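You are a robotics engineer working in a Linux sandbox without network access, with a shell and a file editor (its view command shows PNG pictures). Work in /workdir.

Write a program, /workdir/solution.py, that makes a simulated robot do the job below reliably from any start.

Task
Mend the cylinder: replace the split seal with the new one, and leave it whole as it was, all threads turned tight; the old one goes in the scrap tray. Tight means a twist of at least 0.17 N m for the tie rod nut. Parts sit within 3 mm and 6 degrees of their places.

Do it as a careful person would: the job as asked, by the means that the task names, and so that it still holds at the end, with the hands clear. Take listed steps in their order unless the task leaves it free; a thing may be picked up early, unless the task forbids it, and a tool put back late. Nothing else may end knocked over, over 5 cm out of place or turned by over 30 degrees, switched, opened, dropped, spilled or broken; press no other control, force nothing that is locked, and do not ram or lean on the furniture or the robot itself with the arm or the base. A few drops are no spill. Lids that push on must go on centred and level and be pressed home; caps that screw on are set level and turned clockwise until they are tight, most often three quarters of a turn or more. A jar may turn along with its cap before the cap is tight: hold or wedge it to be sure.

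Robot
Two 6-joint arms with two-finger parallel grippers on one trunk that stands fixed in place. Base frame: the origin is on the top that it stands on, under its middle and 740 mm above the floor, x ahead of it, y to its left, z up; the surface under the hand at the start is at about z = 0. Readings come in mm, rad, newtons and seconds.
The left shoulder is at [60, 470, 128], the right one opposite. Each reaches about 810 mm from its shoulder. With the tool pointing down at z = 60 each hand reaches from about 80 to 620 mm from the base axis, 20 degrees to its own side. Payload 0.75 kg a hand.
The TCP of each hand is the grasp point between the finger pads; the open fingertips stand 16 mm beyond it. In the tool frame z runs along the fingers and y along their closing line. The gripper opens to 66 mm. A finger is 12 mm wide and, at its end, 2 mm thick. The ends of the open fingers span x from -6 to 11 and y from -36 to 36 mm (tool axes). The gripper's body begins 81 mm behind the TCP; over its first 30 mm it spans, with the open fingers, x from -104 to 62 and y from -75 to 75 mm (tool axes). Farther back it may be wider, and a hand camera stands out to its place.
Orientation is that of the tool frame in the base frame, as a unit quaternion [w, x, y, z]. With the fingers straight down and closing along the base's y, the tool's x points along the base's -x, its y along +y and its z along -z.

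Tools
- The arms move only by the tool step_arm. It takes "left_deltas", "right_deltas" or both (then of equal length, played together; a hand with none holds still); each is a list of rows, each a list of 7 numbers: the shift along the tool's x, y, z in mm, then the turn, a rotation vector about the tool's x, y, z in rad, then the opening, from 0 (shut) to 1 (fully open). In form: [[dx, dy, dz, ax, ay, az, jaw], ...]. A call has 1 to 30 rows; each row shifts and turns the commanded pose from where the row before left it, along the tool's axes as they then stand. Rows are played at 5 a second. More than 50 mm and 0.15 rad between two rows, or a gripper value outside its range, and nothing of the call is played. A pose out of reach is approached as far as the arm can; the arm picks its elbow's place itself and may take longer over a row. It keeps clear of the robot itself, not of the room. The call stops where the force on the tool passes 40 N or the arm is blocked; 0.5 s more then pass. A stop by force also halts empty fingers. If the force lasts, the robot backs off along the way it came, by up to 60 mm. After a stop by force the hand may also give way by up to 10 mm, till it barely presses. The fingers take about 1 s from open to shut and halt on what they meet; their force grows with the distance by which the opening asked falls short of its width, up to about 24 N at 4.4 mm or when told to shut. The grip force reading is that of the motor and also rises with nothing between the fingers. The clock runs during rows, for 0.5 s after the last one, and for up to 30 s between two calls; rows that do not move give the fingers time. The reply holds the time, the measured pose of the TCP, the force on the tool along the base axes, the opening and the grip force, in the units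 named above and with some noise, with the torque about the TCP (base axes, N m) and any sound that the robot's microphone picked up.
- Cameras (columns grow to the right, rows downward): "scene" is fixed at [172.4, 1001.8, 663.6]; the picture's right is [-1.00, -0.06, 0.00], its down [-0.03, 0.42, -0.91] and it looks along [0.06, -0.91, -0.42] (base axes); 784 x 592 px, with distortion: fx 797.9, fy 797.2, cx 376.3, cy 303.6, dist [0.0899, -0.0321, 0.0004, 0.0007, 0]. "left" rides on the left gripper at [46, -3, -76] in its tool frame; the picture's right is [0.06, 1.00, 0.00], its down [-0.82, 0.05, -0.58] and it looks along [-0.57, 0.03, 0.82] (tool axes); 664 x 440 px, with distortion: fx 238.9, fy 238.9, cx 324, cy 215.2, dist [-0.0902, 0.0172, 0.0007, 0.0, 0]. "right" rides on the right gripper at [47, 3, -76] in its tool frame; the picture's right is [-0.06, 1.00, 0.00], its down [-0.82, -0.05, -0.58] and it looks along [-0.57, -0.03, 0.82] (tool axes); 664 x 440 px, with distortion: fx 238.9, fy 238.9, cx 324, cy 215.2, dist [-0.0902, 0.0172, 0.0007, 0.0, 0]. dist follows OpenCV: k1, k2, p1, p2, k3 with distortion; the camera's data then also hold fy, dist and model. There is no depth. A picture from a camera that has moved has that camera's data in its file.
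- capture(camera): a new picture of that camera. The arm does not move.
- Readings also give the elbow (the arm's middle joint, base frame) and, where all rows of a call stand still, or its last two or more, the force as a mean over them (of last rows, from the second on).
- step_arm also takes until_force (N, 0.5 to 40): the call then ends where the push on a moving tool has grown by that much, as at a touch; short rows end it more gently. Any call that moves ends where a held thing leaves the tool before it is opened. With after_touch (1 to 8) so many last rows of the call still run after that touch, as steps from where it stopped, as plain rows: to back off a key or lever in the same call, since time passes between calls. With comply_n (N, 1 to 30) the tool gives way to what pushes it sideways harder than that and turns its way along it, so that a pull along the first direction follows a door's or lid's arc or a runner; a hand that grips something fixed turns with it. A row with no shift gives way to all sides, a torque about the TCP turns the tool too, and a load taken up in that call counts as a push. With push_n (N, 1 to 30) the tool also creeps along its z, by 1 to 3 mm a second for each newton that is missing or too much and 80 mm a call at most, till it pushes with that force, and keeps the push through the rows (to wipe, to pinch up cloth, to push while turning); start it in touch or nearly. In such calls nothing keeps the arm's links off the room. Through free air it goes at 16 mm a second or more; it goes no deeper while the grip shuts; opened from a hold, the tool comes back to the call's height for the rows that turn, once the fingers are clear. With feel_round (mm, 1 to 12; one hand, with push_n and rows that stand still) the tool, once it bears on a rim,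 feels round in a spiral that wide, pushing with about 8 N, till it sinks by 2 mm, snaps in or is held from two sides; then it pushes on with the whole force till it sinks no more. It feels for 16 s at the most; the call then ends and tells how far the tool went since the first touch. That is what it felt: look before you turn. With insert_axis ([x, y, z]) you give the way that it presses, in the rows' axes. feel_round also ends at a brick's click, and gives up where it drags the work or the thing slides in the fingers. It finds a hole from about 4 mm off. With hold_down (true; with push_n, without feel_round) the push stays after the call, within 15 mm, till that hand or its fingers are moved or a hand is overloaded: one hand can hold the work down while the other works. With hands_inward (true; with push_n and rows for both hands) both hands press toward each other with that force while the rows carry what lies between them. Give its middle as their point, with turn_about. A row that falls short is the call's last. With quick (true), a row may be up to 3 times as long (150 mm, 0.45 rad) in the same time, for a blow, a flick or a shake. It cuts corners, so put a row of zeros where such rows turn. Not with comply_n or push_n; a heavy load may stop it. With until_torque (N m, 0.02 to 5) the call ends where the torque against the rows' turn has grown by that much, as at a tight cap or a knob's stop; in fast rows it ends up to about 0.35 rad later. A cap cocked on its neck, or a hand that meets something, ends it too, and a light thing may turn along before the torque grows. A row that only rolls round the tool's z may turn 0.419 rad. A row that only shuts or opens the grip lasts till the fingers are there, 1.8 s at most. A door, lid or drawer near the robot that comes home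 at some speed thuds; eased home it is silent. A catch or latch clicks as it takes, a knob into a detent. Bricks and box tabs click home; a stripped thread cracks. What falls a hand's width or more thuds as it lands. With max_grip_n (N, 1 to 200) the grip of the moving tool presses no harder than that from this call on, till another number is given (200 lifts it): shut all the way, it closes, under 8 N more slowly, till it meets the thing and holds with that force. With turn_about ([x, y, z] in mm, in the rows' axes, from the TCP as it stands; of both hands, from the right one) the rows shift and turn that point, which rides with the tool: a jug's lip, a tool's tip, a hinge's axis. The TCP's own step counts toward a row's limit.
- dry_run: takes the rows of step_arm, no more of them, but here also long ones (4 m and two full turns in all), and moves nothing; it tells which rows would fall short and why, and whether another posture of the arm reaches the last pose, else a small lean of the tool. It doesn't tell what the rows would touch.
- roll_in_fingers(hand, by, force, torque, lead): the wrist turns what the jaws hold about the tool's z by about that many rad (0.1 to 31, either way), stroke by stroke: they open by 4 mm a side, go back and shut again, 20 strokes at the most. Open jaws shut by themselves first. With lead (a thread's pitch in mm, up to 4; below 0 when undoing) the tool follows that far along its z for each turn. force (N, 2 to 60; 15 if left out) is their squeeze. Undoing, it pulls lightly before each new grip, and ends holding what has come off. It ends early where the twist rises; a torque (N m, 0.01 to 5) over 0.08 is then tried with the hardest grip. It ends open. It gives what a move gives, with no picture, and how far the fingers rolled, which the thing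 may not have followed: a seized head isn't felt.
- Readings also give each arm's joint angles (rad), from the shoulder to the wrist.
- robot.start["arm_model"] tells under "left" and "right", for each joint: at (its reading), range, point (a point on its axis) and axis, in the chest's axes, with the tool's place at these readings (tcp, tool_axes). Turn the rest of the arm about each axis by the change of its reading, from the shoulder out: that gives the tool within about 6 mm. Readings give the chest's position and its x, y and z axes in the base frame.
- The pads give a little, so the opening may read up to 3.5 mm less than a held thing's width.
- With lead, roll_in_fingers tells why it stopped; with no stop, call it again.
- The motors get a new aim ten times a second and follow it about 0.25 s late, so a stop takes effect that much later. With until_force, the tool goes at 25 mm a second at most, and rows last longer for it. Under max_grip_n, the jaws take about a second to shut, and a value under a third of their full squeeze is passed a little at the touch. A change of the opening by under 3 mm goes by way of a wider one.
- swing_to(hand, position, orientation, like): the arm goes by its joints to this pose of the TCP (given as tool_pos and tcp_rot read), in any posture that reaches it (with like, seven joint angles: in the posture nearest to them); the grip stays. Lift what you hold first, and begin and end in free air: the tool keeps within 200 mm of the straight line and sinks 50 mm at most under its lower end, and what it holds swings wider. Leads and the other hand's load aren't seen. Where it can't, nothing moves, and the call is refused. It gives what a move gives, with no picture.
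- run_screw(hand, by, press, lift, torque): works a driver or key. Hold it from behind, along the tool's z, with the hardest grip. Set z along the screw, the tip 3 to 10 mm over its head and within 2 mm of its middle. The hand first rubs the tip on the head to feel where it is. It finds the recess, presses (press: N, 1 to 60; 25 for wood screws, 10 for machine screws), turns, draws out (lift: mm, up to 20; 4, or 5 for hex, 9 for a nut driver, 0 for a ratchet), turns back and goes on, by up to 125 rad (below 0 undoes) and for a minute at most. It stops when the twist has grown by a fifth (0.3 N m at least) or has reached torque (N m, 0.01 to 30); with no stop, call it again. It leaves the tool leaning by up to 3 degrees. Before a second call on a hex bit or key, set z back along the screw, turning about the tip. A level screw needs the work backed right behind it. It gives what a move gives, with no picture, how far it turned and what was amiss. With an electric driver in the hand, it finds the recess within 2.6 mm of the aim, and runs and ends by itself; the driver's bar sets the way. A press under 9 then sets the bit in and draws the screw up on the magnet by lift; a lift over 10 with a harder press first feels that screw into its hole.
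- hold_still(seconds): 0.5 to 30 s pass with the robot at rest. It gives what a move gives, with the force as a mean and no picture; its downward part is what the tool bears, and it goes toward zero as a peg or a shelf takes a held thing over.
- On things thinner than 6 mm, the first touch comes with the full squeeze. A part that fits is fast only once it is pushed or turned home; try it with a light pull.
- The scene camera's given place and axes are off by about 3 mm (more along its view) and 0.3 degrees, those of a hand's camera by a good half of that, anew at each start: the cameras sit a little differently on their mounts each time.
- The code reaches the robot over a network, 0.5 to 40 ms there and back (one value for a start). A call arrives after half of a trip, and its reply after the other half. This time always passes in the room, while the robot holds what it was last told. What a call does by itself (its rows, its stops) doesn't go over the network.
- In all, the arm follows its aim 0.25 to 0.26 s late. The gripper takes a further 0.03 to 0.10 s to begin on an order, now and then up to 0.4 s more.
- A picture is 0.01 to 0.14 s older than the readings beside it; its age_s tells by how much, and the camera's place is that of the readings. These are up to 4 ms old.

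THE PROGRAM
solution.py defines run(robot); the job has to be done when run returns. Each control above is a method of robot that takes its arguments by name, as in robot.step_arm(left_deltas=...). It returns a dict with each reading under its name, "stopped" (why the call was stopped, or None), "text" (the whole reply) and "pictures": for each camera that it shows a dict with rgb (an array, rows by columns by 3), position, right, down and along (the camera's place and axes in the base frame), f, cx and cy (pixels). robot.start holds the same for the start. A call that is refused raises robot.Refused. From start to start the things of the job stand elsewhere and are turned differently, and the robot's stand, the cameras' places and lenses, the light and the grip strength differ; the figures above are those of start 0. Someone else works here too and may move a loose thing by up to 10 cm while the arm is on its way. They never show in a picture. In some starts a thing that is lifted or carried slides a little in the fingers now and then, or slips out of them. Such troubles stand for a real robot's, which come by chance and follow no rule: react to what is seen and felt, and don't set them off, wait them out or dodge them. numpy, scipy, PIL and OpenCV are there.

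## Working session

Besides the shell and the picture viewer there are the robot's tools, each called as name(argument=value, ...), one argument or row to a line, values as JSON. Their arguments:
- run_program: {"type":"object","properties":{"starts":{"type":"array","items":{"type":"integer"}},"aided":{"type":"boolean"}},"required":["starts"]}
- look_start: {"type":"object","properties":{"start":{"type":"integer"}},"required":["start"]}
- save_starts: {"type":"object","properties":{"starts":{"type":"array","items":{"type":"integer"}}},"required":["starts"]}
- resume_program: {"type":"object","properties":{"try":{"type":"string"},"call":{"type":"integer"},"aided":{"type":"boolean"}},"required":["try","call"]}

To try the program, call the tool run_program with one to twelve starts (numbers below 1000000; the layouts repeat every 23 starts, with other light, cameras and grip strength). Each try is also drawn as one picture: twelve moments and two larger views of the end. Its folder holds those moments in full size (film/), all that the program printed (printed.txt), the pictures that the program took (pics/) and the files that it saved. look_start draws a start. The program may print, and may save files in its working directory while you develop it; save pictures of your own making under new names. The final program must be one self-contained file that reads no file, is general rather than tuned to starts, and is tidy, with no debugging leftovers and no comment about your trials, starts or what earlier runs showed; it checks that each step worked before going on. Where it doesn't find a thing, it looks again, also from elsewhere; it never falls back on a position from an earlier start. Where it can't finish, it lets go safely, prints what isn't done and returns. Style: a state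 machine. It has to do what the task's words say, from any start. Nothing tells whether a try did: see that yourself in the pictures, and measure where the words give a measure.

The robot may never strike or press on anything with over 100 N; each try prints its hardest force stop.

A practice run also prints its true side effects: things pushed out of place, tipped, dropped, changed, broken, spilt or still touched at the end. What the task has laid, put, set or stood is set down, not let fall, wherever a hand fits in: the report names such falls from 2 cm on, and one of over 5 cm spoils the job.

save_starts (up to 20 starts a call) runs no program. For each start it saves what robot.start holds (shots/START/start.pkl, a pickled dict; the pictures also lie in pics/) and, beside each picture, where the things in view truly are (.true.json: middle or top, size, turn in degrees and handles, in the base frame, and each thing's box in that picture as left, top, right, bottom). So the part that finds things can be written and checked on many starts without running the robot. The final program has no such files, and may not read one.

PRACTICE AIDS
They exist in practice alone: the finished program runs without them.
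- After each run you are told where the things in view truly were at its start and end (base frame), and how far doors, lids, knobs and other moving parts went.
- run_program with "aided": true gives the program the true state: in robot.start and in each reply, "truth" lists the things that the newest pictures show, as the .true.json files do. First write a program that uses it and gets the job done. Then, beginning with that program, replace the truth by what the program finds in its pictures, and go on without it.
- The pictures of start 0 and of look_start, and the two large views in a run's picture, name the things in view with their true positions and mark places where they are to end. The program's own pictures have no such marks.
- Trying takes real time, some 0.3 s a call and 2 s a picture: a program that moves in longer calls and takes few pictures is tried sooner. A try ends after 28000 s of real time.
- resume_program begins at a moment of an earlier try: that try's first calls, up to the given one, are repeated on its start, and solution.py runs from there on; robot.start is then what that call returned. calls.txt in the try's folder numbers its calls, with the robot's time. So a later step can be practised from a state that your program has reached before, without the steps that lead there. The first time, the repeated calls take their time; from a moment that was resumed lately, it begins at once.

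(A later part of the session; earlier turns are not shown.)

```bash
cd /workdir; for s in 26 29; do sed -n '/#### cycle 0/,$p' runs/021_start$s/log.txt | grep -v '^  settle\|^  roll\|PRINT\|FAILED' | sed 's/fix \[[^]]*\]//; s/  */ /g' | cut -c1-210 | head -${N:-62}; done
```

```text
#### cycle 0 b call 63
 travel l 63 65 [233.9 153. 70.9] heading -40 q [1.22, -0.09, 2.33, -0.49, 0.47, 0.92] miss [1.1 3. 0.6]
== LIFT first nut call 68 t 180.1 cpu 94
 sight 70 l at [234.6 155.8 71.4] load [ 246.4 146.3 43.8 -139.7 31.1] slid [0. 0. 0. 0. 0. 0.] [([299.0, 102.0], [0.0, 22.0], 54.0, 90)]
== RECOVER first nut call 70 t 181.0 cpu 94
 move 75 z 71.4 miss [ 0.1 -0.1 0.1 -0. -0. -0. ] F [ 1.2 -0.6 -1.5]
== SEARCH first nut call 75 t 185.3 cpu 94
 travel l 75 76 [216.6 198.3 270. ] heading -60 q [1.06, -0.17, 1.61, 0.03, 1.64, 0.0] miss [-0.4 1. 2.2]
 sight 77 l 0.77/194 at [216.3 199.6 272.1]
 standing first nut True 0.90/20 [ 297.3 104.3 0.1 -180. 0. ] [([299.0, 102.0], [0.0, 22.0], 54.0, 90)] None
== FETCH first nut call 77 t 188.6 cpu 96
 travel l 78 79 [299.7 108.4 79.8] heading -120 q [0.78, 0.25, 1.84, 0.62, 0.95, -1.63] miss [-0. 0.1 -1.8]
 sight 80 l 0.86/667 at [300.6 108.8 78.3]
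 standing first nut True 59 57 51 41 38 58 43 33 72 43 38 64 40 38 0.42/64 [308. 95.2 9.8 144. 90. ] [([299.0, 102.0], [0.0, 22.0], 54.0, 90)] None
== FETCH first nut call 80 t 196.8 cpu 99
== RECOVER first nut call 80 t 196.8 cpu 100
 move 83 z 77.8 miss [ 0. -0.1 0.2 -0. -0. 0. ] F [-3. 2.8 -2.1]
== SEARCH first nut call 83 t 200.7 cpu 100
 travel l 83 84 [275.1 145.4 270. ] heading -57 q [1.0, 0.09, 1.32, 0.02, 1.68, 0.01] miss [-0.4 -0.2 -1.8]
 sight 85 l 0.88/205 at [274.7 145.1 267.9]
 standing first nut True 0.86/21 [ 298.6 103.3 -0.2 -180. 0. ] [([299.0, 102.0], [0.0, 22.0], 54.0, 90)] None
== FETCH first nut call 85 t 204.9 cpu 101
 travel l 86 87 [301. 107.5 79.6] heading -120 q [0.78, 0.26, 1.83, 0.61, 0.95, -1.62] miss [-0. 0. -0.8]
 sight 88 l 0.84/662 at [301.2 107.5 79. ]
 standing first nut True 62 56 50 39 45 60 42 35 75 31 32 61 42 34 0.41/64 [308.3 95.5 10.2 144.5 89.9] [([299.0, 102.0], [0.0, 22.0], 54.0, 90)] None
== FETCH first nut call 88 t 212.3 cpu 104
== RECOVER first nut call 88 t 212.3 cpu 104
 move 91 z 78.7 miss [ 0.1 -0.1 -0. -0. -0. 0. ] F [-0.8 0.7 -0.3]
== SEARCH first nut call 91 t 216.5 cpu 105
 travel l 91 92 [275.4 145.6 270. ] heading -57 q [1.01, 0.09, 1.32, 0.02, 1.68, 0.02] miss [-1.5 -0.5 0.3]
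 sight 93 l 0.89/209 at [273.8 145. 270. ]
 standing first nut True 76 76 61 68 39 45 52 45 83 45 43 48 48 62 0.64/25 [308.6 96.2 10.8 146.4 90. ] [([299.0, 102.0], [0.0, 22.0], 54.0, 90)] None
== FETCH first nut call 93 t 220.7 cpu 107
== RECOVER first nut call 93 t 220.7 cpu 107
 move 96 z 271.3 miss [ 0.1 0. 0.1 -0. -0. 0. ] F [-0.3 -0.3 -0.3]
== SEARCH first nut call 96 t 225.5 cpu 107
 travel l 96 97 [275.6 146.3 270. ] heading -57 q [0.99, 0.09, 1.32, 0.03, 1.68, 0.01] miss [ 0.1 -0.4 -0.1]
 sight 98 l 0.86/210 at [275.7 145.8 269.8]
 standing first nut True 76 76 55 56 43 38 48 45 83 34 44 52 48 62 0.64/25 [308.7 96. 10.8 146.3 90. ] [([299.0, 102.0], [0.0, 22.0], 54.0, 90)] None
== FETCH first nut call 98 t 226.7 cpu 110
== RECOVER first nut call 98 t 226.7 cpu 110
 move 101 z 269.4 miss [ 0.1 0. 0.2 -0. -0. 0. ] F [-1.5 1.6 -3.8]
== SEARCH first nut call 101 t 231.4 cpu 110
 travel l 101 102 [275.8 146.1 270. ] heading -57 q [1.0, 0.09, 1.31, 0.02, 1.68, 0.01] miss [-0.5 -0.7 0.7]
 sight 103 l 0.86/210 at [275.3 145.3 270.6]
 standing first nut True 0.81/21 [ 298.4 103.1 -0.1 -180. 0. ] [([299.0, 102.0], [0.0, 22.0], 54.0, 90)] None
== FETCH first nut call 103 t 232.6 cpu 111
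 travel l 104 105 [300.8 107.3 79.7] heading -120 q [0.78, 0.25, 1.83, 0.61, 0.95, -1.62] miss [-0.9 0.1 0. ]
 sight 106 l 0.86/662 at [300.1 107.4 80.1]
 standing first nut True 57 62 53 32 45 56 40 34 80 32 32 57 32 28 0.47/64 [308.5 95.7 10.8 144.4 89.9] [([299.0, 102.0], [0.0, 22.0], 54.0, 90)] None
#### end 0 b GIVE_UP call 106 failures 8 [([271.0, -28.0], [132.0, 154.0], -90.0, 0)]
END 106 239.9 114.701027009
#### cycle 0 b call 63
 travel r 63 65 [ 332. -324.8 58.5] heading 113 q [0.78, 0.13, 2.12, -0.49, 1.16, -0.92] miss [ 0.3 0.3 -0.5]
== LIFT first nut call 68 t 181.1 cpu 93
 sight 70 r at [ 333.6 -323.3 63. ] load [ 339.3 -336.1 41. -106.3 30.6] slid [0. 0. 0. 0. 0. 0.] [([354.0, -362.0], [-3.0, 25.0], -150.0, 90)]
== RECOVER first nut call 70 t 182.0 cpu 93
 move 75 z 70.0 miss [ 0.8 0.8 0.1 0.3 -0.1 -0. ] F [-1.4 -0.5 -7.4]
== SEARCH first nut call 75 t 186.7 cpu 93
 travel r 75 76 [ 285.9 -362.8 270. ] heading 25 q [0.4, -0.36, 1.8, 0.07, 1.69, -0.05] miss [-1. -1.9 0.4]
 sight 77 r 0.84/285 at [ 284.7 -364.2 270.2]
 standing first nut True 62 62 62 56 72 44 64 69 69 59 76 52 48 96 0.56/25 [ 347.7 -353.5 10.9 -61.1 89.9] [([354.0, -362.0], [-3.0, 25.0], -150.0, 90)] None
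== FETCH first nut call 77 t 191.8 cpu 96
 travel r 78 79 [ 357.7 -371.5 76.1] heading -61 q [-0.03, 0.17, 2.02, 0.59, 1.32, 0.8] miss [-0.1 -0.8 -0.5]
 sight 80 r 0.00/0 at [ 357.6 -372.2 75.6]
 standing first nut True 62 44 34 33 58 39 43 76 42 36 52 33 33 62 0.35/66 [ 358.5 -376.2 11.2 119.4 89.9] [([354.0, -362.0], [-3.0, 25.0], -150.0, 90)] None
== FETCH first nut call 80 t 200.2 cpu 98
 travel r 81 82 [ 354.3 -368.8 80.3] heading -61 q [0.3, -0.03, 2.12, 0.07, 1.03, 1.35] miss [ 1.3 0.8 -0.9]
 sight 83 r 0.00/0 at [ 355.6 -368. 79.4]
 standing first nut True 0.83/65 [ 359.4 -375.5 12.1 119.6 89.9] [([354.0, -362.0], [-3.0, 25.0], -150.0, 90)] None
 sight 85 r 0.00/0 at [ 355. -368.2 46.5]
 standing first nut True 72 50 40 41 42 35 44 72 38 31 49 48 56 87 0.55/78 [ 346.6 -352.8 10. -60. 89.9] [([354.0, -362.0], [-3.0, 25.0], -150.0, 90)] None
== FETCH first nut call 85 t 206.8 cpu 100
 travel r 86 87 [ 356.8 -370.6 75.3] heading -60 q [-0.02, 0.17, 2.02, 0.59, 1.32, 0.78] miss [ 1.1 0.6 -0.5]
 sight 88 r 0.00/0 at [ 357.9 -370. 74.8]
 standing first nut True 77 38 31 36 61 36 43 75 39 40 58 36 35 74 0.32/66 [ 345.5 -352.9 11. -60.1 90.1] [([354.0, -362.0], [-3.0, 25.0], -150.0, 90)] None
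 sight 90 r 0.00/0 at [ 356.2 -370.2 41. ]
 standing first nut True 65 41 38 29 49 28 32 62 27 32 45 25 36 65 0.34/82 [ 345.4 -352.8 11.4 -60. 90.1] [([354.0, -362.0], [-3.0, 25.0], -150.0, 90)] None
 move 91 z 17.6 miss [-0.6 1.1 -1.4 -0.2 -0.2 0.2] F [ 3. -0.7 5.5]
 take 94 21.7 33.4 [-0.4 -0. 5.9]
== LIFT first nut call 94 t 221.4 cpu 104
 sight 96 r 0.73/112 0.00/0 at [ 355.3 -370.9 44.4] load [ 345.1 -353.5 36.6 -59.9 90.1] slid [-1.3 -0.2 2.3 0. 0.2 -0.3] [([353.0, -362.0], [25.0, 53.0], -149.0, 90)]
== PARK first nut call 96 t 223.0 cpu 104
 travel r 96 98 [ 396.5 -400.3 45.2] heading 99 q [-0.28, 0.4, 2.0, 0.95, 1.36, -2.5] miss [ 0. 0.8 -0.2]
 sight 99 r 0.80/93 0.00/0 at [ 396.5 -399.5 45. ] load [ 395.3 -390. 24.1 98.7 2.6] slid [-0.3 0. 1.8 -0. 2.8 0.2] [([399.0, -393.0], [26.0, 48.0], 81.0, 1)]
 move 100 z 16.0 miss [ 2.5 0.5 2.9 0.1 -0.5 -0.1] F [-11.6 2.7 10.6]
 sight 104 r 0.37/124 at [ 399.6 -402.2 63.3]
 standing first nut False 44 49 40 42 28 35 45 37 28 36 30 28 39 37 28 45 43 40 45 26 35 45 39 25 32 30 31 39 38 0.29/86 [ 398.2 -392.4 0. 98.8 0. ] [([402.0, -395.0], [0.0, 22.0], 80.0, 0)] None
== SEARCH first nut call 104 t 242.9 cpu 113
 travel r 104 105 [ 339.7 -405.6 270. ] heading 13 q [0.2, -0.24, 1.69, 0.06, 1.68, -0.04] miss [-1.1 0.2 0.1]
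 sight 106 r 0.90/282 at [ 338.2 -405.4 270.4]
 standing first nut True 1.00/20 [ 401.1 -396.9 -0.4 90. 0. ] [([402.0, -395.0], [0.0, 22.0], 80.0, 0)] None
== FETCH first nut call 106 t 252.3 cpu 115
 travel r 107 108 [ 401.1 -396.9 80.6] heading -90 q [0.19, 0.08, 1.99, 0.06, 1.07, 1.75] miss [-0.8 -0.7 -1.7]
 sight 109 r 0.00/0 at [ 400.3 -397.5 78.9]
 standing first nut True 0.94/49 [ 399.7 -395.9 0.2 90. 0. ] [([402.0, -395.0], [0.0, 22.0], 80.0, 0)] None
 sight 111 r 0.00/0 at [ 399.5 -394.9 46.9]
 standing first nut True 0.93/60 [ 399.6 -395.6 0.4 90. 0. ] [([402.0, -395.0], [0.0, 22.0], 80.0, 0)] None
 move 112 z 27.4 miss [ 0.9 -0.7 -0.1 0.1 0.1 0.2] F [3.1 0.7 5.7]
 take 119 21.6 32.8 [-0.3 0. 10.4]
== LIFT first nut call 119 t 271.5 cpu 116
 sight 121 r 64 64 70 66 66 71 66 64 42 66 0.00/0 at [ 399.4 -395.5 67.7] load [ 399.4 -396.3 41.3 90. 4.4] slid [-0.4 -0.1 -1. 0. -4.2 0. ] [([401.0, -395.0], [40.0, 62.0], 81.0, 1)]
== FIT first nut call 121 t 273.3 cpu 118
 travel r 121 123 [271.6 -71. 196.3] heading 63 q [1.06, 0.35, 1.18, 0.06, 1.66, -0.04] miss [-1.4 -0.2 1.1]
 sight 124 r 62 62 52 64 64 66 65 64 32 65 0.84/237 at [270.3 -70.8 197.5] load [ 270. -71.9 169.9 -117.3 3.6] slid [-0.1 -0. 1.2 -0.1 3.8 0. ] [([270.0, -71.0], [168.0, 192.0], -120.0, 5)]
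 sight 126 r 66 66 69 66 67 67 64 67 45 62 0.85/185 at [271.7 -72.3 171.1] load [ 271.9 -72.3 143.5 -117.4 1.1] slid [ 0.1 0. 0. -0. 0.1 -0. ] [([272.0, -72.0], [143.0, 165.0], -120.0, 2)]
 move 129 z 162.1 miss [-0.2 -0.3 5.3 0.5 -0.3 0.4] F [ 2.7 3.6 18.6]
 sight 130 r 66 66 65 66 66 65 67 66 46 60 0.82/202 at [270.5 -72.8 167.5] load [ 270.9 -72.2 139.9 -117.2 0.7] slid [ 0.2 -0. 0. 0.1 -0.2 0. ] [([271.0, -72.0], [139.0, 161.0], -120.0, 0)]
#### end 0 b SCREW call 132 failures 3 [([271.0, -72.0], [139.0, 161.0], -120.0, 0)]
== GRIP first nut call 132 t 294.9 cpu 122
 sight 134 r 0.77/233 at [271.1 -72.2 167.9]
 take 139 21.3 33.0 [ 0.1 0. 11.1]
== LIFT first nut call 139 t 301.5 cpu 123
 move 140 z 194.1 miss [ 0.3 -0.9 -1.4 -0.1 0.1 -0.1] F [-0.2 -0.7 -8.2]
```

```bash
cd /workdir && wc -l src/*.py dev/*.py tools/*.py && ls runs
```

```text
    86 src/a_geometry.py
   321 src/b_vision.py
    62 src/c_models.py
   324 src/d_arm.py
    96 src/e_bench.py
    96 src/f_search.py
   413 src/g_cell.py
   196 src/h_plan.py
   446 src/i_job.py
    28 dev/common.py
    29 dev/drops.py
    40 dev/e1.py
    27 dev/e2.py
   129 dev/hook.py
     5 dev/only_survey.py
    11 dev/r1.py
    32 dev/r2.py
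    11 dev/r3.py
    20 dev/r4.py
    10 dev/r5.py
    13 dev/r6.py
   113 dev/x1.py
     9 tools/an1.py
    24 tools/an2.py
    11 tools/an3.py
     8 tools/an4.py
    35 tools/base.py
     4 tools/build.py
    25 tools/bundle.py
    19 tools/cal1.py
    37 tools/cal2.py
    22 tools/cal3.py
    65 tools/cal_finger.py
     5 tools/edit.py
    61 tools/heldfit.py
     3 tools/heldfit2.py
    27 tools/kin.py
    14 tools/ls_truth.py
   104 tools/mock.py
    16 tools/mont.py
    19 tools/movers.py
    22 tools/nutfit.py
    22 tools/nutfit2.py
    18 tools/nutfit3.py
    10 tools/nutzoom.py
    14 tools/ov.py
    19 tools/surv.py
    11 tools/t10.py
    16 tools/t7.py
    11 tools/t8.py
     9 tools/t9.py
     5 tools/vis.py
    22 tools/zoom.py
  3195 total
002_start0
003_start3
003_start8
004_start3
005_start3
006_start3
007_start3
008_start3
009_start3
010_start3
011_start3
012_start3
013_start3
014_start3
015_start3
016_start0
016_start1
016_start10
016_start11
016_start2
016_start4
016_start5
016_start6
016_start7
016_start9
017_start0
018_start24
018_start25
018_start26
018_start27
018_start28
018_start29
018_start30
018_start31
018_start32
018_start33
018_start34
019_start0
019_start24
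020_start10
020_start11
020_start2
020_start23
020_start3
020_start4
020_start47
020_start5
020_start6
020_start7
020_start8
020_start9
021_start26
021_start29
```

```bash
cd /workdir && cat src/a_geometry.py src/b_vision.py src/c_models.py
```

```text
"""Mends a tie rod cylinder: takes it apart, scraps the split seal, fits the new one and tightens the nuts."""

from dataclasses import dataclass
from enum import Enum, auto

import cv2
import numpy as np

# --------------------------------------------------------------------------------------
# Rigid motions: 4 x 4 matrices, millimetres and radians
# --------------------------------------------------------------------------------------

X, Y, Z = np.eye(3)


def rot(vector):
    return cv2.Rodrigues(np.asarray(vector, float))[0]


def rot_log(R):
    axis = np.array([R[2, 1] - R[1, 2], R[0, 2] - R[2, 0], R[1, 0] - R[0, 1]]) / 2
    sine, cosine = np.linalg.norm(axis), (np.trace(R) - 1) / 2
    if cosine < -0.99:
        return cv2.Rodrigues(np.ascontiguousarray(R))[0].ravel()
    return axis * (np.arctan2(sine, cosine) / sine if sine > 1e-12 else 1.0)


def pose(position=(0, 0, 0), R=None):
    T = np.eye(4)
    T[:3, 3] = position
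    if R is not None:
        T[:3, :3] = R
    return T


def inv(T):
    return pose(-T[:3, :3].T @ T[:3, 3], T[:3, :3].T)


def apply(T, points):
    return np.asarray(points, float) @ T[:3, :3].T + T[:3, 3]


def nudged(T, step):
    """T shifted by step[:3] and turned about its own origin by step[3:], in the parent's axes."""
    return pose(T[:3, 3] + step[:3], rot(step[3:]) @ T[:3, :3])


def difference(goal, T):
    """The step for which nudged(T, step) is goal."""
    return np.r_[goal[:3, 3] - T[:3, 3], rot_log(goal[:3, :3] @ T[:3, :3].T)]


def nearest_rotation(M):
    U, _, V = np.linalg.svd(M)
    return U @ np.diag([1, 1, np.linalg.det(U @ V)]) @ V


def unit(v):
    return v / np.maximum(np.linalg.norm(v, axis=-1, keepdims=True), 1e-12)


def raised(T, height):
    return pose(Z * height) @ T


def yaw_of(T):
    """How far T is turned about the vertical, judged by its y axis."""
    return float(np.arctan2(-T[0, 1], T[1, 1]))


def lean_of(T):
    return float(np.arccos(np.clip(T[2, 2], -1, 1)))


def upright(T, z=0.0):
    return pose([*T[:2, 3], z], rot(Z * yaw_of(T)))


def apart(A, B):
    """The level distance between two poses."""
    return float(np.linalg.norm(A[:2, 3] - B[:2, 3]))


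def wrapped(angle):
    return (angle + np.pi) % (2 * np.pi) - np.pi
# --------------------------------------------------------------------------------------
# Pictures, and solids whose outlines are fitted to them
# --------------------------------------------------------------------------------------

DARK, BLUE, YELLOW, ANY = range(4)      # how a solid differs from what lies beyond its edge


class View:
    """A picture with its lens, the camera's reported pose and its colour gradients."""

    def __init__(self, picture):
        self.rgb = np.asarray(picture["rgb"])
        self.height, self.width = self.rgb.shape[:2]
        self.focal = np.array([picture["f"], picture.get("fy", picture["f"])], float)
        self.centre = np.array([picture["cx"], picture["cy"]], float)
        self.dist = np.asarray(picture.get("dist", np.zeros(5)), float)
        axes = np.column_stack([picture["right"], picture["down"], picture["along"]])
        self.reported = pose(picture["position"], nearest_rotation(axes))
        self.camera = self.reported
        self.hidden = np.zeros((self.height, self.width), np.uint8)
        smooth = cv2.GaussianBlur(self.rgb.astype(np.float32), (0, 0), 0.7)
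        red, green, blue = cv2.split(smooth)
        self.grey = (red + green + blue) / 3
        level = cv2.GaussianBlur(self.grey, (0, 0), 4) + 25
        layers = cv2.merge([self.grey, blue - red, green - (red + blue) / 2])
        self.slopes = [cv2.Sobel(layers, cv2.CV_32F, *d, scale=1 / 8) / level[..., None]
                       for d in ((1, 0), (0, 1))]

    def pixels(self, points):
        """Pixels of points given in the camera's frame."""
        flat = points[..., :2] / np.maximum(points[..., 2:], 1e-3)
        x, y = flat[..., 0], flat[..., 1]
        k1, k2, p1, p2, k3 = self.dist
        rr = np.minimum(x * x + y * y, 9)
        radial = 1 + rr * (k1 + rr * (k2 + rr * k3))
        bent = np.stack([x * radial + 2 * p1 * x * y + p2 * (rr + 2 * x * x),
                         y * radial + p1 * (rr + 2 * y * y) + 2 * p2 * x * y], -1)
        return bent * self.focal + self.centre

    def project(self, points):
        return self.pixels(apply(inv(self.camera), points))

    def rays(self, pixels):
        matrix = np.array([[self.focal[0], 0, self.centre[0]], [0, self.focal[1], self.centre[1]], [0, 0, 1]])
        flat = cv2.undistortPointsIter(np.asarray(pixels, float).reshape(-1, 1, 2), matrix, self.dist,
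                                       None, None, (cv2.TERM_CRITERIA_COUNT, 20, 0)).reshape(-1, 2)
        return unit(np.c_[flat, np.ones(len(flat))]) @ self.camera[:3, :3].T

    def on_level(self, pixels, z):
        """Where the rays through these pixels meet the level plane at height z."""
        rays, eye = self.rays(pixels), self.camera[:3, 3]
        return eye + rays * ((z - eye[2]) / np.minimum(rays[:, 2], -1e-3))[:, None]

    def shows(self, pixels, border=3):
        u, v = np.round(pixels).astype(int).T
        inside = (u >= border) & (v >= border) & (u < self.width - border) & (v < self.height - border)
        return inside & (self.hidden[v.clip(0, self.height - 1), u.clip(0, self.width - 1)] == 0)

    def edge_strength(self, pixels, normals, kinds):
        """How well the picture at pixels[i, j] shows an edge of kinds[i] that faces along normals[i]."""
        grid = np.ascontiguousarray(pixels, np.float32)
        du, dv = (cv2.remap(s, grid, None, cv2.INTER_LINEAR) for s in self.slopes)
        across = du * normals[:, 0, None, None] + dv * normals[:, 1, None, None]
        along = dv * normals[:, 0, None, None] - du * normals[:, 1, None, None]
        kinds = kinds[:, None]

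        def by_kind(slope):
            return np.select([kinds == DARK, kinds == BLUE, kinds == YELLOW],
                             [slope[..., 0], -slope[..., 1], slope[..., 1]], np.linalg.norm(slope, axis=-1))
        return np.maximum(by_kind(across) - 0.7 * abs(by_kind(along)), 0)


def edge_points(points, tangents, outward, kind):
    """Rows of: point, tangent, a direction that leads off the solid, kind."""
    points = np.asarray(points, float).reshape(-1, 3)
    rows = np.empty((len(points), 10))
    rows[:, :3], rows[:, 3:6], rows[:, 6:9], rows[:, 9] = points, tangents, outward, kind
    return rows


def line_points(a, b, spacing, outward, kind):
    a, b = np.asarray(a, float), np.asarray(b, float)
    count = max(1, int(np.linalg.norm(b - a) / spacing))
    return edge_points(a + np.outer((np.arange(count) + 0.5) / count, b - a), unit(b - a), outward, kind)


def slab(eye, ways, normal, offset, enter, leave):
    """Narrows the stretches (enter, leave) of the rays eye + t ways to the side normal . x <= offset."""
    rate = ways @ normal
    t = (offset - eye @ normal) / np.where(abs(rate) < 1e-9, 1e-9, rate)
    return np.where(rate < 0, np.maximum(enter, t), enter), np.where(rate >= 0, np.minimum(leave, t), leave)


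class Round:
    """An upright cylinder, perhaps bored. edges: t(op rim), b(ottom rim), s(ides), c(reases), h(ole)."""

    def __init__(self, radius, low, high, kind=ANY, edges="tbs", at=(0, 0), bore=0):
        self.radius, self.low, self.high, self.kind, self.edges = radius, low, high, kind, edges
        self.at, self.bore = np.array([*at, 0.0]), bore

    def outline(self, eye, spacing):
        eye = eye - self.at
        rows = [np.empty((0, 10))]
        count = int(np.clip(2 * np.pi * self.radius / spacing, 12, 90))
        angles = np.arange(count) * 2 * np.pi / count
        radial = np.c_[np.cos(angles), np.sin(angles), np.zeros(count)]
        around = np.cross(Z, radial)
        facing = radial @ eye > self.radius
        for letter, z, up in (("t", self.high, 1), ("b", self.low, -1)):
            if letter in self.edges:
                cap_seen = up * (eye[2] - z) > 0
                ring = edge_points(radial * self.radius + z * Z, around, radial + up * Z, self.kind)
                rows.append(ring[facing != cap_seen])
                if "c" in self.edges and cap_seen:
                    ring[:, 9] = ANY
                    rows.append(ring[facing])
        if "h" in self.edges and eye[2] > self.high:
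            rows.append(edge_points(radial * self.bore + self.high * Z, around, -radial, ANY))
        reach = np.hypot(*eye[:2])
        if "s" in self.edges and reach > self.radius:
            for sign in (-1, 1):
                side = rot(Z * sign * np.arccos(self.radius / reach)) @ np.array([*eye[:2] / reach, 0])
                foot = side * self.radius
                rows.append(line_points(foot + self.low * Z, foot + self.high * Z, spacing, side, self.kind))
        rows = np.vstack(rows)
        rows[:, :3] += self.at
        return rows

    def crossing(self, eye, ways):
        eye = eye - self.at
        a, b = np.maximum((ways[:, :2] ** 2).sum(1), 1e-12), ways[:, :2] @ eye[:2]

        def within(radius):
            root = np.sqrt(np.maximum(b * b - a * (eye[:2] @ eye[:2] - radius ** 2), 0))
            return (-b - root) / a, (-b + root) / a
        enter, leave = within(self.radius)
        enter, leave = slab(eye, ways, Z, self.high, enter, leave)
        enter, leave = slab(eye, ways, -Z, -self.low, enter, leave)
        if self.bore:
            first, last = within(self.bore)
            enter = np.where((first <= enter) & (enter < last), last, enter)
        return enter, leave


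class Prism:
    """An upright prism over a convex polygon (anticlockwise). edges as for Round."""

    def __init__(self, corners, low, high, kind=ANY, edges="tbs"):
        self.corners = np.c_[np.asarray(corners, float), np.zeros(len(corners))]
        self.low, self.high, self.kind, self.edges = low, high, kind, edges
        self.normals = unit(np.cross(np.roll(self.corners, -1, 0) - self.corners, Z))

    def outline(self, eye, spacing):
        rows = [np.empty((0, 10))]
        facing = ((eye - self.corners) * self.normals).sum(1) > 0
        for i, (a, b) in enumerate(zip(self.corners, np.roll(self.corners, -1, 0))):
            for letter, z, up in (("t", self.high, 1), ("b", self.low, -1)):
                cap_seen = up * (eye[2] - z) > 0
                crease = facing[i] and cap_seen
                if letter in self.edges and (facing[i] != cap_seen or crease and "c" in self.edges):
                    rows.append(line_points(a + z * Z, b + z * Z, spacing, self.normals[i] + up * Z,
                                            ANY if crease else self.kind))
            if "s" in self.edges and facing[i] != facing[i - 1]:
                rows.append(line_points(a + self.low * Z, a + self.high * Z, spacing,
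                                        self.normals[i] + self.normals[i - 1], self.kind))
        return np.vstack(rows)

    def crossing(self, eye, ways):
        span = slab(eye, ways, Z, self.high, np.full(len(ways), -1e9), np.full(len(ways), 1e9))
        span = slab(eye, ways, -Z, -self.low, *span)
        for corner, normal in zip(self.corners, self.normals):
            span = slab(eye, ways, normal, corner @ normal, *span)
        return span


class Placed:
    """A solid that stands at a pose within a larger body."""

    def __init__(self, solid, T):
        self.solid, self.T, self.back = solid, T, inv(T)

    def outline(self, eye, spacing):
        rows, R = self.solid.outline(apply(self.back, eye), spacing), self.T[:3, :3]
        return np.c_[apply(self.T, rows[:, :3]), rows[:, 3:6] @ R.T, rows[:, 6:9] @ R.T, rows[:, 9]]

    def crossing(self, eye, ways):
        return self.solid.crossing(apply(self.back, eye), ways @ self.T[:3, :3])


def placed(solids, T):
    return [Placed(solid, T) for solid in solids]


def covered(eye, points, bodies):
    """Which points lie behind one of the bodies, each a pair of solids and pose."""
    hidden = np.zeros(len(points), bool)
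    lengths = np.linalg.norm(points - eye, axis=1)
    for solids, T in bodies:
        local_eye, ways = apply(inv(T), eye), unit(points - eye) @ T[:3, :3]
        for solid in solids:
            enter, leave = solid.crossing(local_eye, ways)
            hidden |= np.minimum(leave, lengths) - np.maximum(enter, 0) > 0.6
    return hidden


def visible_edges(view, solids, T, others):
    """The edge points of a body that the view shows, as rows in the frame of its pose T."""
    eye = view.camera[:3, 3]
    local_eye = apply(inv(T), eye)
    spacing = np.linalg.norm(local_eye) * 3.0 / view.focal[0]
    rows = np.vstack([solid.outline(local_eye, spacing) for solid in solids])
    points = apply(T, rows[:, :3])
    in_camera = apply(inv(view.camera), points)
    keep = (in_camera[:, 2] > 15) & view.shows(view.pixels(in_camera))
    rows, points = rows[keep], points[keep]
    return rows[~covered(eye, points, [(solids, T), *others])]


def edge_pixels(view, rows, T):
    """Pixels of edge points, and the edges' outward normals in the picture."""
    to_camera = inv(view.camera) @ T
    here, ahead, outside = (view.pixels(apply(to_camera, rows[:, :3] + offset))
                            for offset in (0, 0.2 * rows[:, 3:6], 0.2 * rows[:, 6:9]))
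    normals = unit(ahead - here)[:, ::-1] * [1, -1]
    return here, normals * np.where(((outside - here) * normals).sum(1) < 0, -1, 1)[:, None]


def saturate(strength):
    return strength / (strength + 0.05)


def best_shift(view, rows, T, reach):
    """The shift in the picture that lays the edges best on the picture's, and its score."""
    rows = rows[::max(1, len(rows) // 250)]
    here, normals = edge_pixels(view, rows, T)
    steps = np.arange(-reach, reach + 0.1, 1.5)
    shifts = np.stack(np.meshgrid(steps, steps), -1).reshape(-1, 2)
    scores = saturate(view.edge_strength(here[:, None] + shifts, normals, rows[:, 9])).mean(0)
    scores *= 1 - 0.15 * (shifts ** 2).sum(1) / reach ** 2
    return shifts[scores.argmax()], scores.max()


def match_edges(view, rows, T, reach):
    """For each edge point: its pixel, its normal, the distance to the picture's edge and a weight."""
    here, normals = edge_pixels(view, rows, T)
    offsets = np.arange(-reach - 0.5, reach + 0.6, 0.5)
    line = here[:, None] + normals[:, None] * offsets[:, None]
    sideways = normals[:, None, ::-1] * [1, -1]
    profile = sum(view.edge_strength(line + k * sideways, normals, rows[:, 9]) for k in (-1, 0, 1)) / 3
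    middle = profile[:, 1:-1]
    peaks = (middle >= profile[:, :-2]) & (middle > profile[:, 2:])
    merit = peaks * np.sqrt(middle) * np.exp(-0.8 * (offsets[1:-1] / reach) ** 2)
    index, best = np.arange(len(rows)), merit.argmax(1) + 1
    before, peak, after = (profile[index, best + k] for k in (-1, 0, 1))
    distance = offsets[best] + 0.25 * ((before - after) / np.minimum(before - 2 * peak + after, -1e-9)).clip(-1, 1)
    return here, normals, distance, (merit.max(1) > 0) * saturate(peak) ** 2


def pixel_jacobian(view, rows, T, here):
    """How the points' pixels move with a nudge of T."""
    to_camera = inv(view.camera)
    sizes = np.array([0.1] * 3 + [0.001] * 3)
    return np.stack([(view.pixels(apply(to_camera @ nudged(T, step), rows[:, :3])) - here) / size
                     for step, size in zip(np.diag(sizes), sizes)], -1)


class Fit:
    """The pose of a body as its outline in one or more views tells it.

    guess and spread (three lengths and three angles, or their covariance) say what is known before;
    the search reaches as many pixels from the guess. support is the share of the outline that the pictures confirm."""

    def __init__(self, views, solids, guess, spread, others=(), search=0, start=None):
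        self.views, self.solids, self.others = views, solids, others
        spread = np.asarray(spread, float)
        self.guess, self.prior = guess, np.linalg.inv(spread if spread.ndim == 2 else np.diag(spread ** 2))
        self.pose = guess if start is None else start
        self.support, self.count, self.information = 0.0, 0, self.prior
        if search:
            self.shift(search)
        for reach in (5, 4, 3, 2, 2):
            self.refine(reach)

    def advance(self, J, residuals, weights):
        information = (J.T * weights) @ J + self.prior
        pull = J.T @ (weights * residuals) + self.prior @ difference(self.guess, self.pose)
        return np.linalg.solve(information, pull), information

    def shift(self, reach):
        view = self.views[-1]
        rows = visible_edges(view, self.solids, self.pose, self.others)
        if len(rows) >= 8:
            shift, _ = best_shift(view, rows, self.pose, reach)
            J = pixel_jacobian(view, rows, self.pose, edge_pixels(view, rows, self.pose)[0]).reshape(-1, 6)
            step, _ = self.advance(J, np.tile(shift, len(rows)), np.full(len(J), 4 / len(rows)))
            self.pose = nudged(self.pose, step)

    def refine(self, reach):
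        parts = []
        for view in self.views:
            rows = visible_edges(view, self.solids, self.pose, self.others)
            if len(rows):
                here, normals, distance, weight = match_edges(view, rows, self.pose, reach)
                J = (pixel_jacobian(view, rows, self.pose, here) * normals[..., None]).sum(1)
                parts.append(np.c_[J, distance, weight])
        if not parts:
            self.support, self.count = 0.0, 0
            return
        parts = np.vstack(parts)
        J, distance, weight = parts[:, :6], parts[:, 6], parts[:, 7]
        step = np.zeros(6)
        for scale in np.linspace(0.5, 0.25, 5) * reach:
            trust = weight / (1 + ((distance - J @ step) / scale) ** 2) ** 1.5
            step, self.information = self.advance(J, distance, trust)
        self.pose = nudged(self.pose, step)
        self.count = len(parts)
        self.support = float(np.mean((abs(distance - J @ step) < 1.0) & (weight > 0.06)))

    @property
    def doubt(self):
        return np.sqrt(np.diag(np.linalg.inv(self.information)))
# --------------------------------------------------------------------------------------
# The shapes of the fingers and of the parts
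# --------------------------------------------------------------------------------------

# One finger in the tool's frame, y counted outward from the opening: ridge, tip and back edge.
RIDGE, TIP_OUTER, TIP_NEAR, TIP_FAR, BACK = np.array(
    [[18.8, 22.5, -35], [8.4, 1.25, 15.9], [8.1, 0.1, 15.9], [-1.35, -0.05, 15.4], [-22.85, 5.8, -45]])


class Fingers:
    """Both fingers at a given opening, as a solid that Fit can use."""

    def __init__(self, opening):
        self.sides = [(np.array([1, sign, 1]), sign * opening / 2 * Y) for sign in (-1, 1)]

    def outline(self, eye, spacing):
        lines = ((RIDGE, TIP_OUTER, X + Y + Z), (TIP_NEAR, TIP_FAR, Z - Y), (TIP_FAR, BACK, -X - Y))
        return np.vstack([line_points(a * flip + offset, b * flip + offset, spacing, out * flip, DARK)[1:-1]
                          for flip, offset in self.sides for a, b, out in lines])

    def crossing(self, eye, ways):
        return np.zeros(len(ways)), np.zeros(len(ways))

    def hide(self, view, tool):
        """Marks the part of the view that the fingers cover."""
        shoulder = 0.75 * RIDGE + 0.25 * TIP_OUTER
        corners = np.array([shoulder + 90 * Y, shoulder, TIP_OUTER, TIP_NEAR, TIP_FAR, BACK,
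                            BACK + [-7, 2, -20], BACK + [-7, 130, -20]])
        border = np.linspace(corners, np.roll(corners, -1, 0), 8, endpoint=False, axis=1).reshape(-1, 3)
        view.hidden[:] = 0
        for flip, offset in self.sides:
            polygon = view.project(apply(tool, border * flip + offset))
            cv2.fillPoly(view.hidden, [np.round(polygon).astype(np.int32)], 1)
        view.hidden = cv2.dilate(view.hidden, np.ones((5, 5), np.uint8))


def box(half_x, half_y, chamfer=0.0, at=(0, 0)):
    """Corners of a rectangle, anticlockwise, perhaps with its corners cut off."""
    a, b, c = half_x, half_y, chamfer
    half = [(a, c - b), (a, b - c), (a - c, b), (c - a, b)] if chamfer else [(a, -b), (a, b)]
    return np.array(half + [(-x, -y) for x, y in half]) + at


TIE_RODS = np.array([(28, 28), (-28, 28), (-28, -28), (28, -28)], float)

# The fixed base, in its own frame: z = 0 is the bench, the axis of the cylinder is x = y = 0.
BASE = ([Prism(box(59.5, 79.4), 0, 10.2, BLUE), Prism(box(38.2, 38.2, 5.4), 10, 34, ANY, "tsc")]
        + [Round(5, 10, 12.5, YELLOW, at=(48 * i, 68 * j)) for i in (-1, 1) for j in (-1, 1)]
        + [Prism(box(24.1, 7.7, at=(0, 45.7 * j)), 10, 27.5, DARK) for j in (-1, 1)]
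        + [Round(3.75, 34, 141.5, ANY, "s", at=corner) for corner in TIE_RODS])

# The loose parts, each with z = 0 at its foot.
ROD_SEAT = 22.0
ROD = [Round(24.35, 12, 28, ANY, "s"), Round(10.5, 28, 43, ANY, ""), Round(8, 43, 136.8, ANY, "st"),
       Round(4.7, 136.8, 151, ANY, "s")]
NEW_SEAL, OLD_SEAL = ([Round(24.05, 0.5, 12.6, kind, bore=13), Round(22.8, 12.6, 14, kind, "th", bore=13)]
                      for kind in (BLUE, YELLOW))
BARREL = [Round(28.2, 0, 79.3, ANY, "tbsch", bore=24.9)]
HEAD = ([Prism(box(38, 38, 5), 4.6, 22.5, ANY, "tbsc"), Round(14.55, 22.5, 39.5, YELLOW, "tbsh", bore=9.2)]
        + [Round(4.8, 22, 22.5, ANY, "h", at=corner, bore=4.75) for corner in TIE_RODS])
NUT = [Round(11, 5, 22, DARK), Round(8, 0, 5, DARK, "bs")]
NUT_FACE = [Round(10.25, 22, 22.05, ANY, "b"), Round(5.5, 22, 22.05, DARK, "tb"), Round(4.15, 22, 22.05, DARK, "tb")]
```

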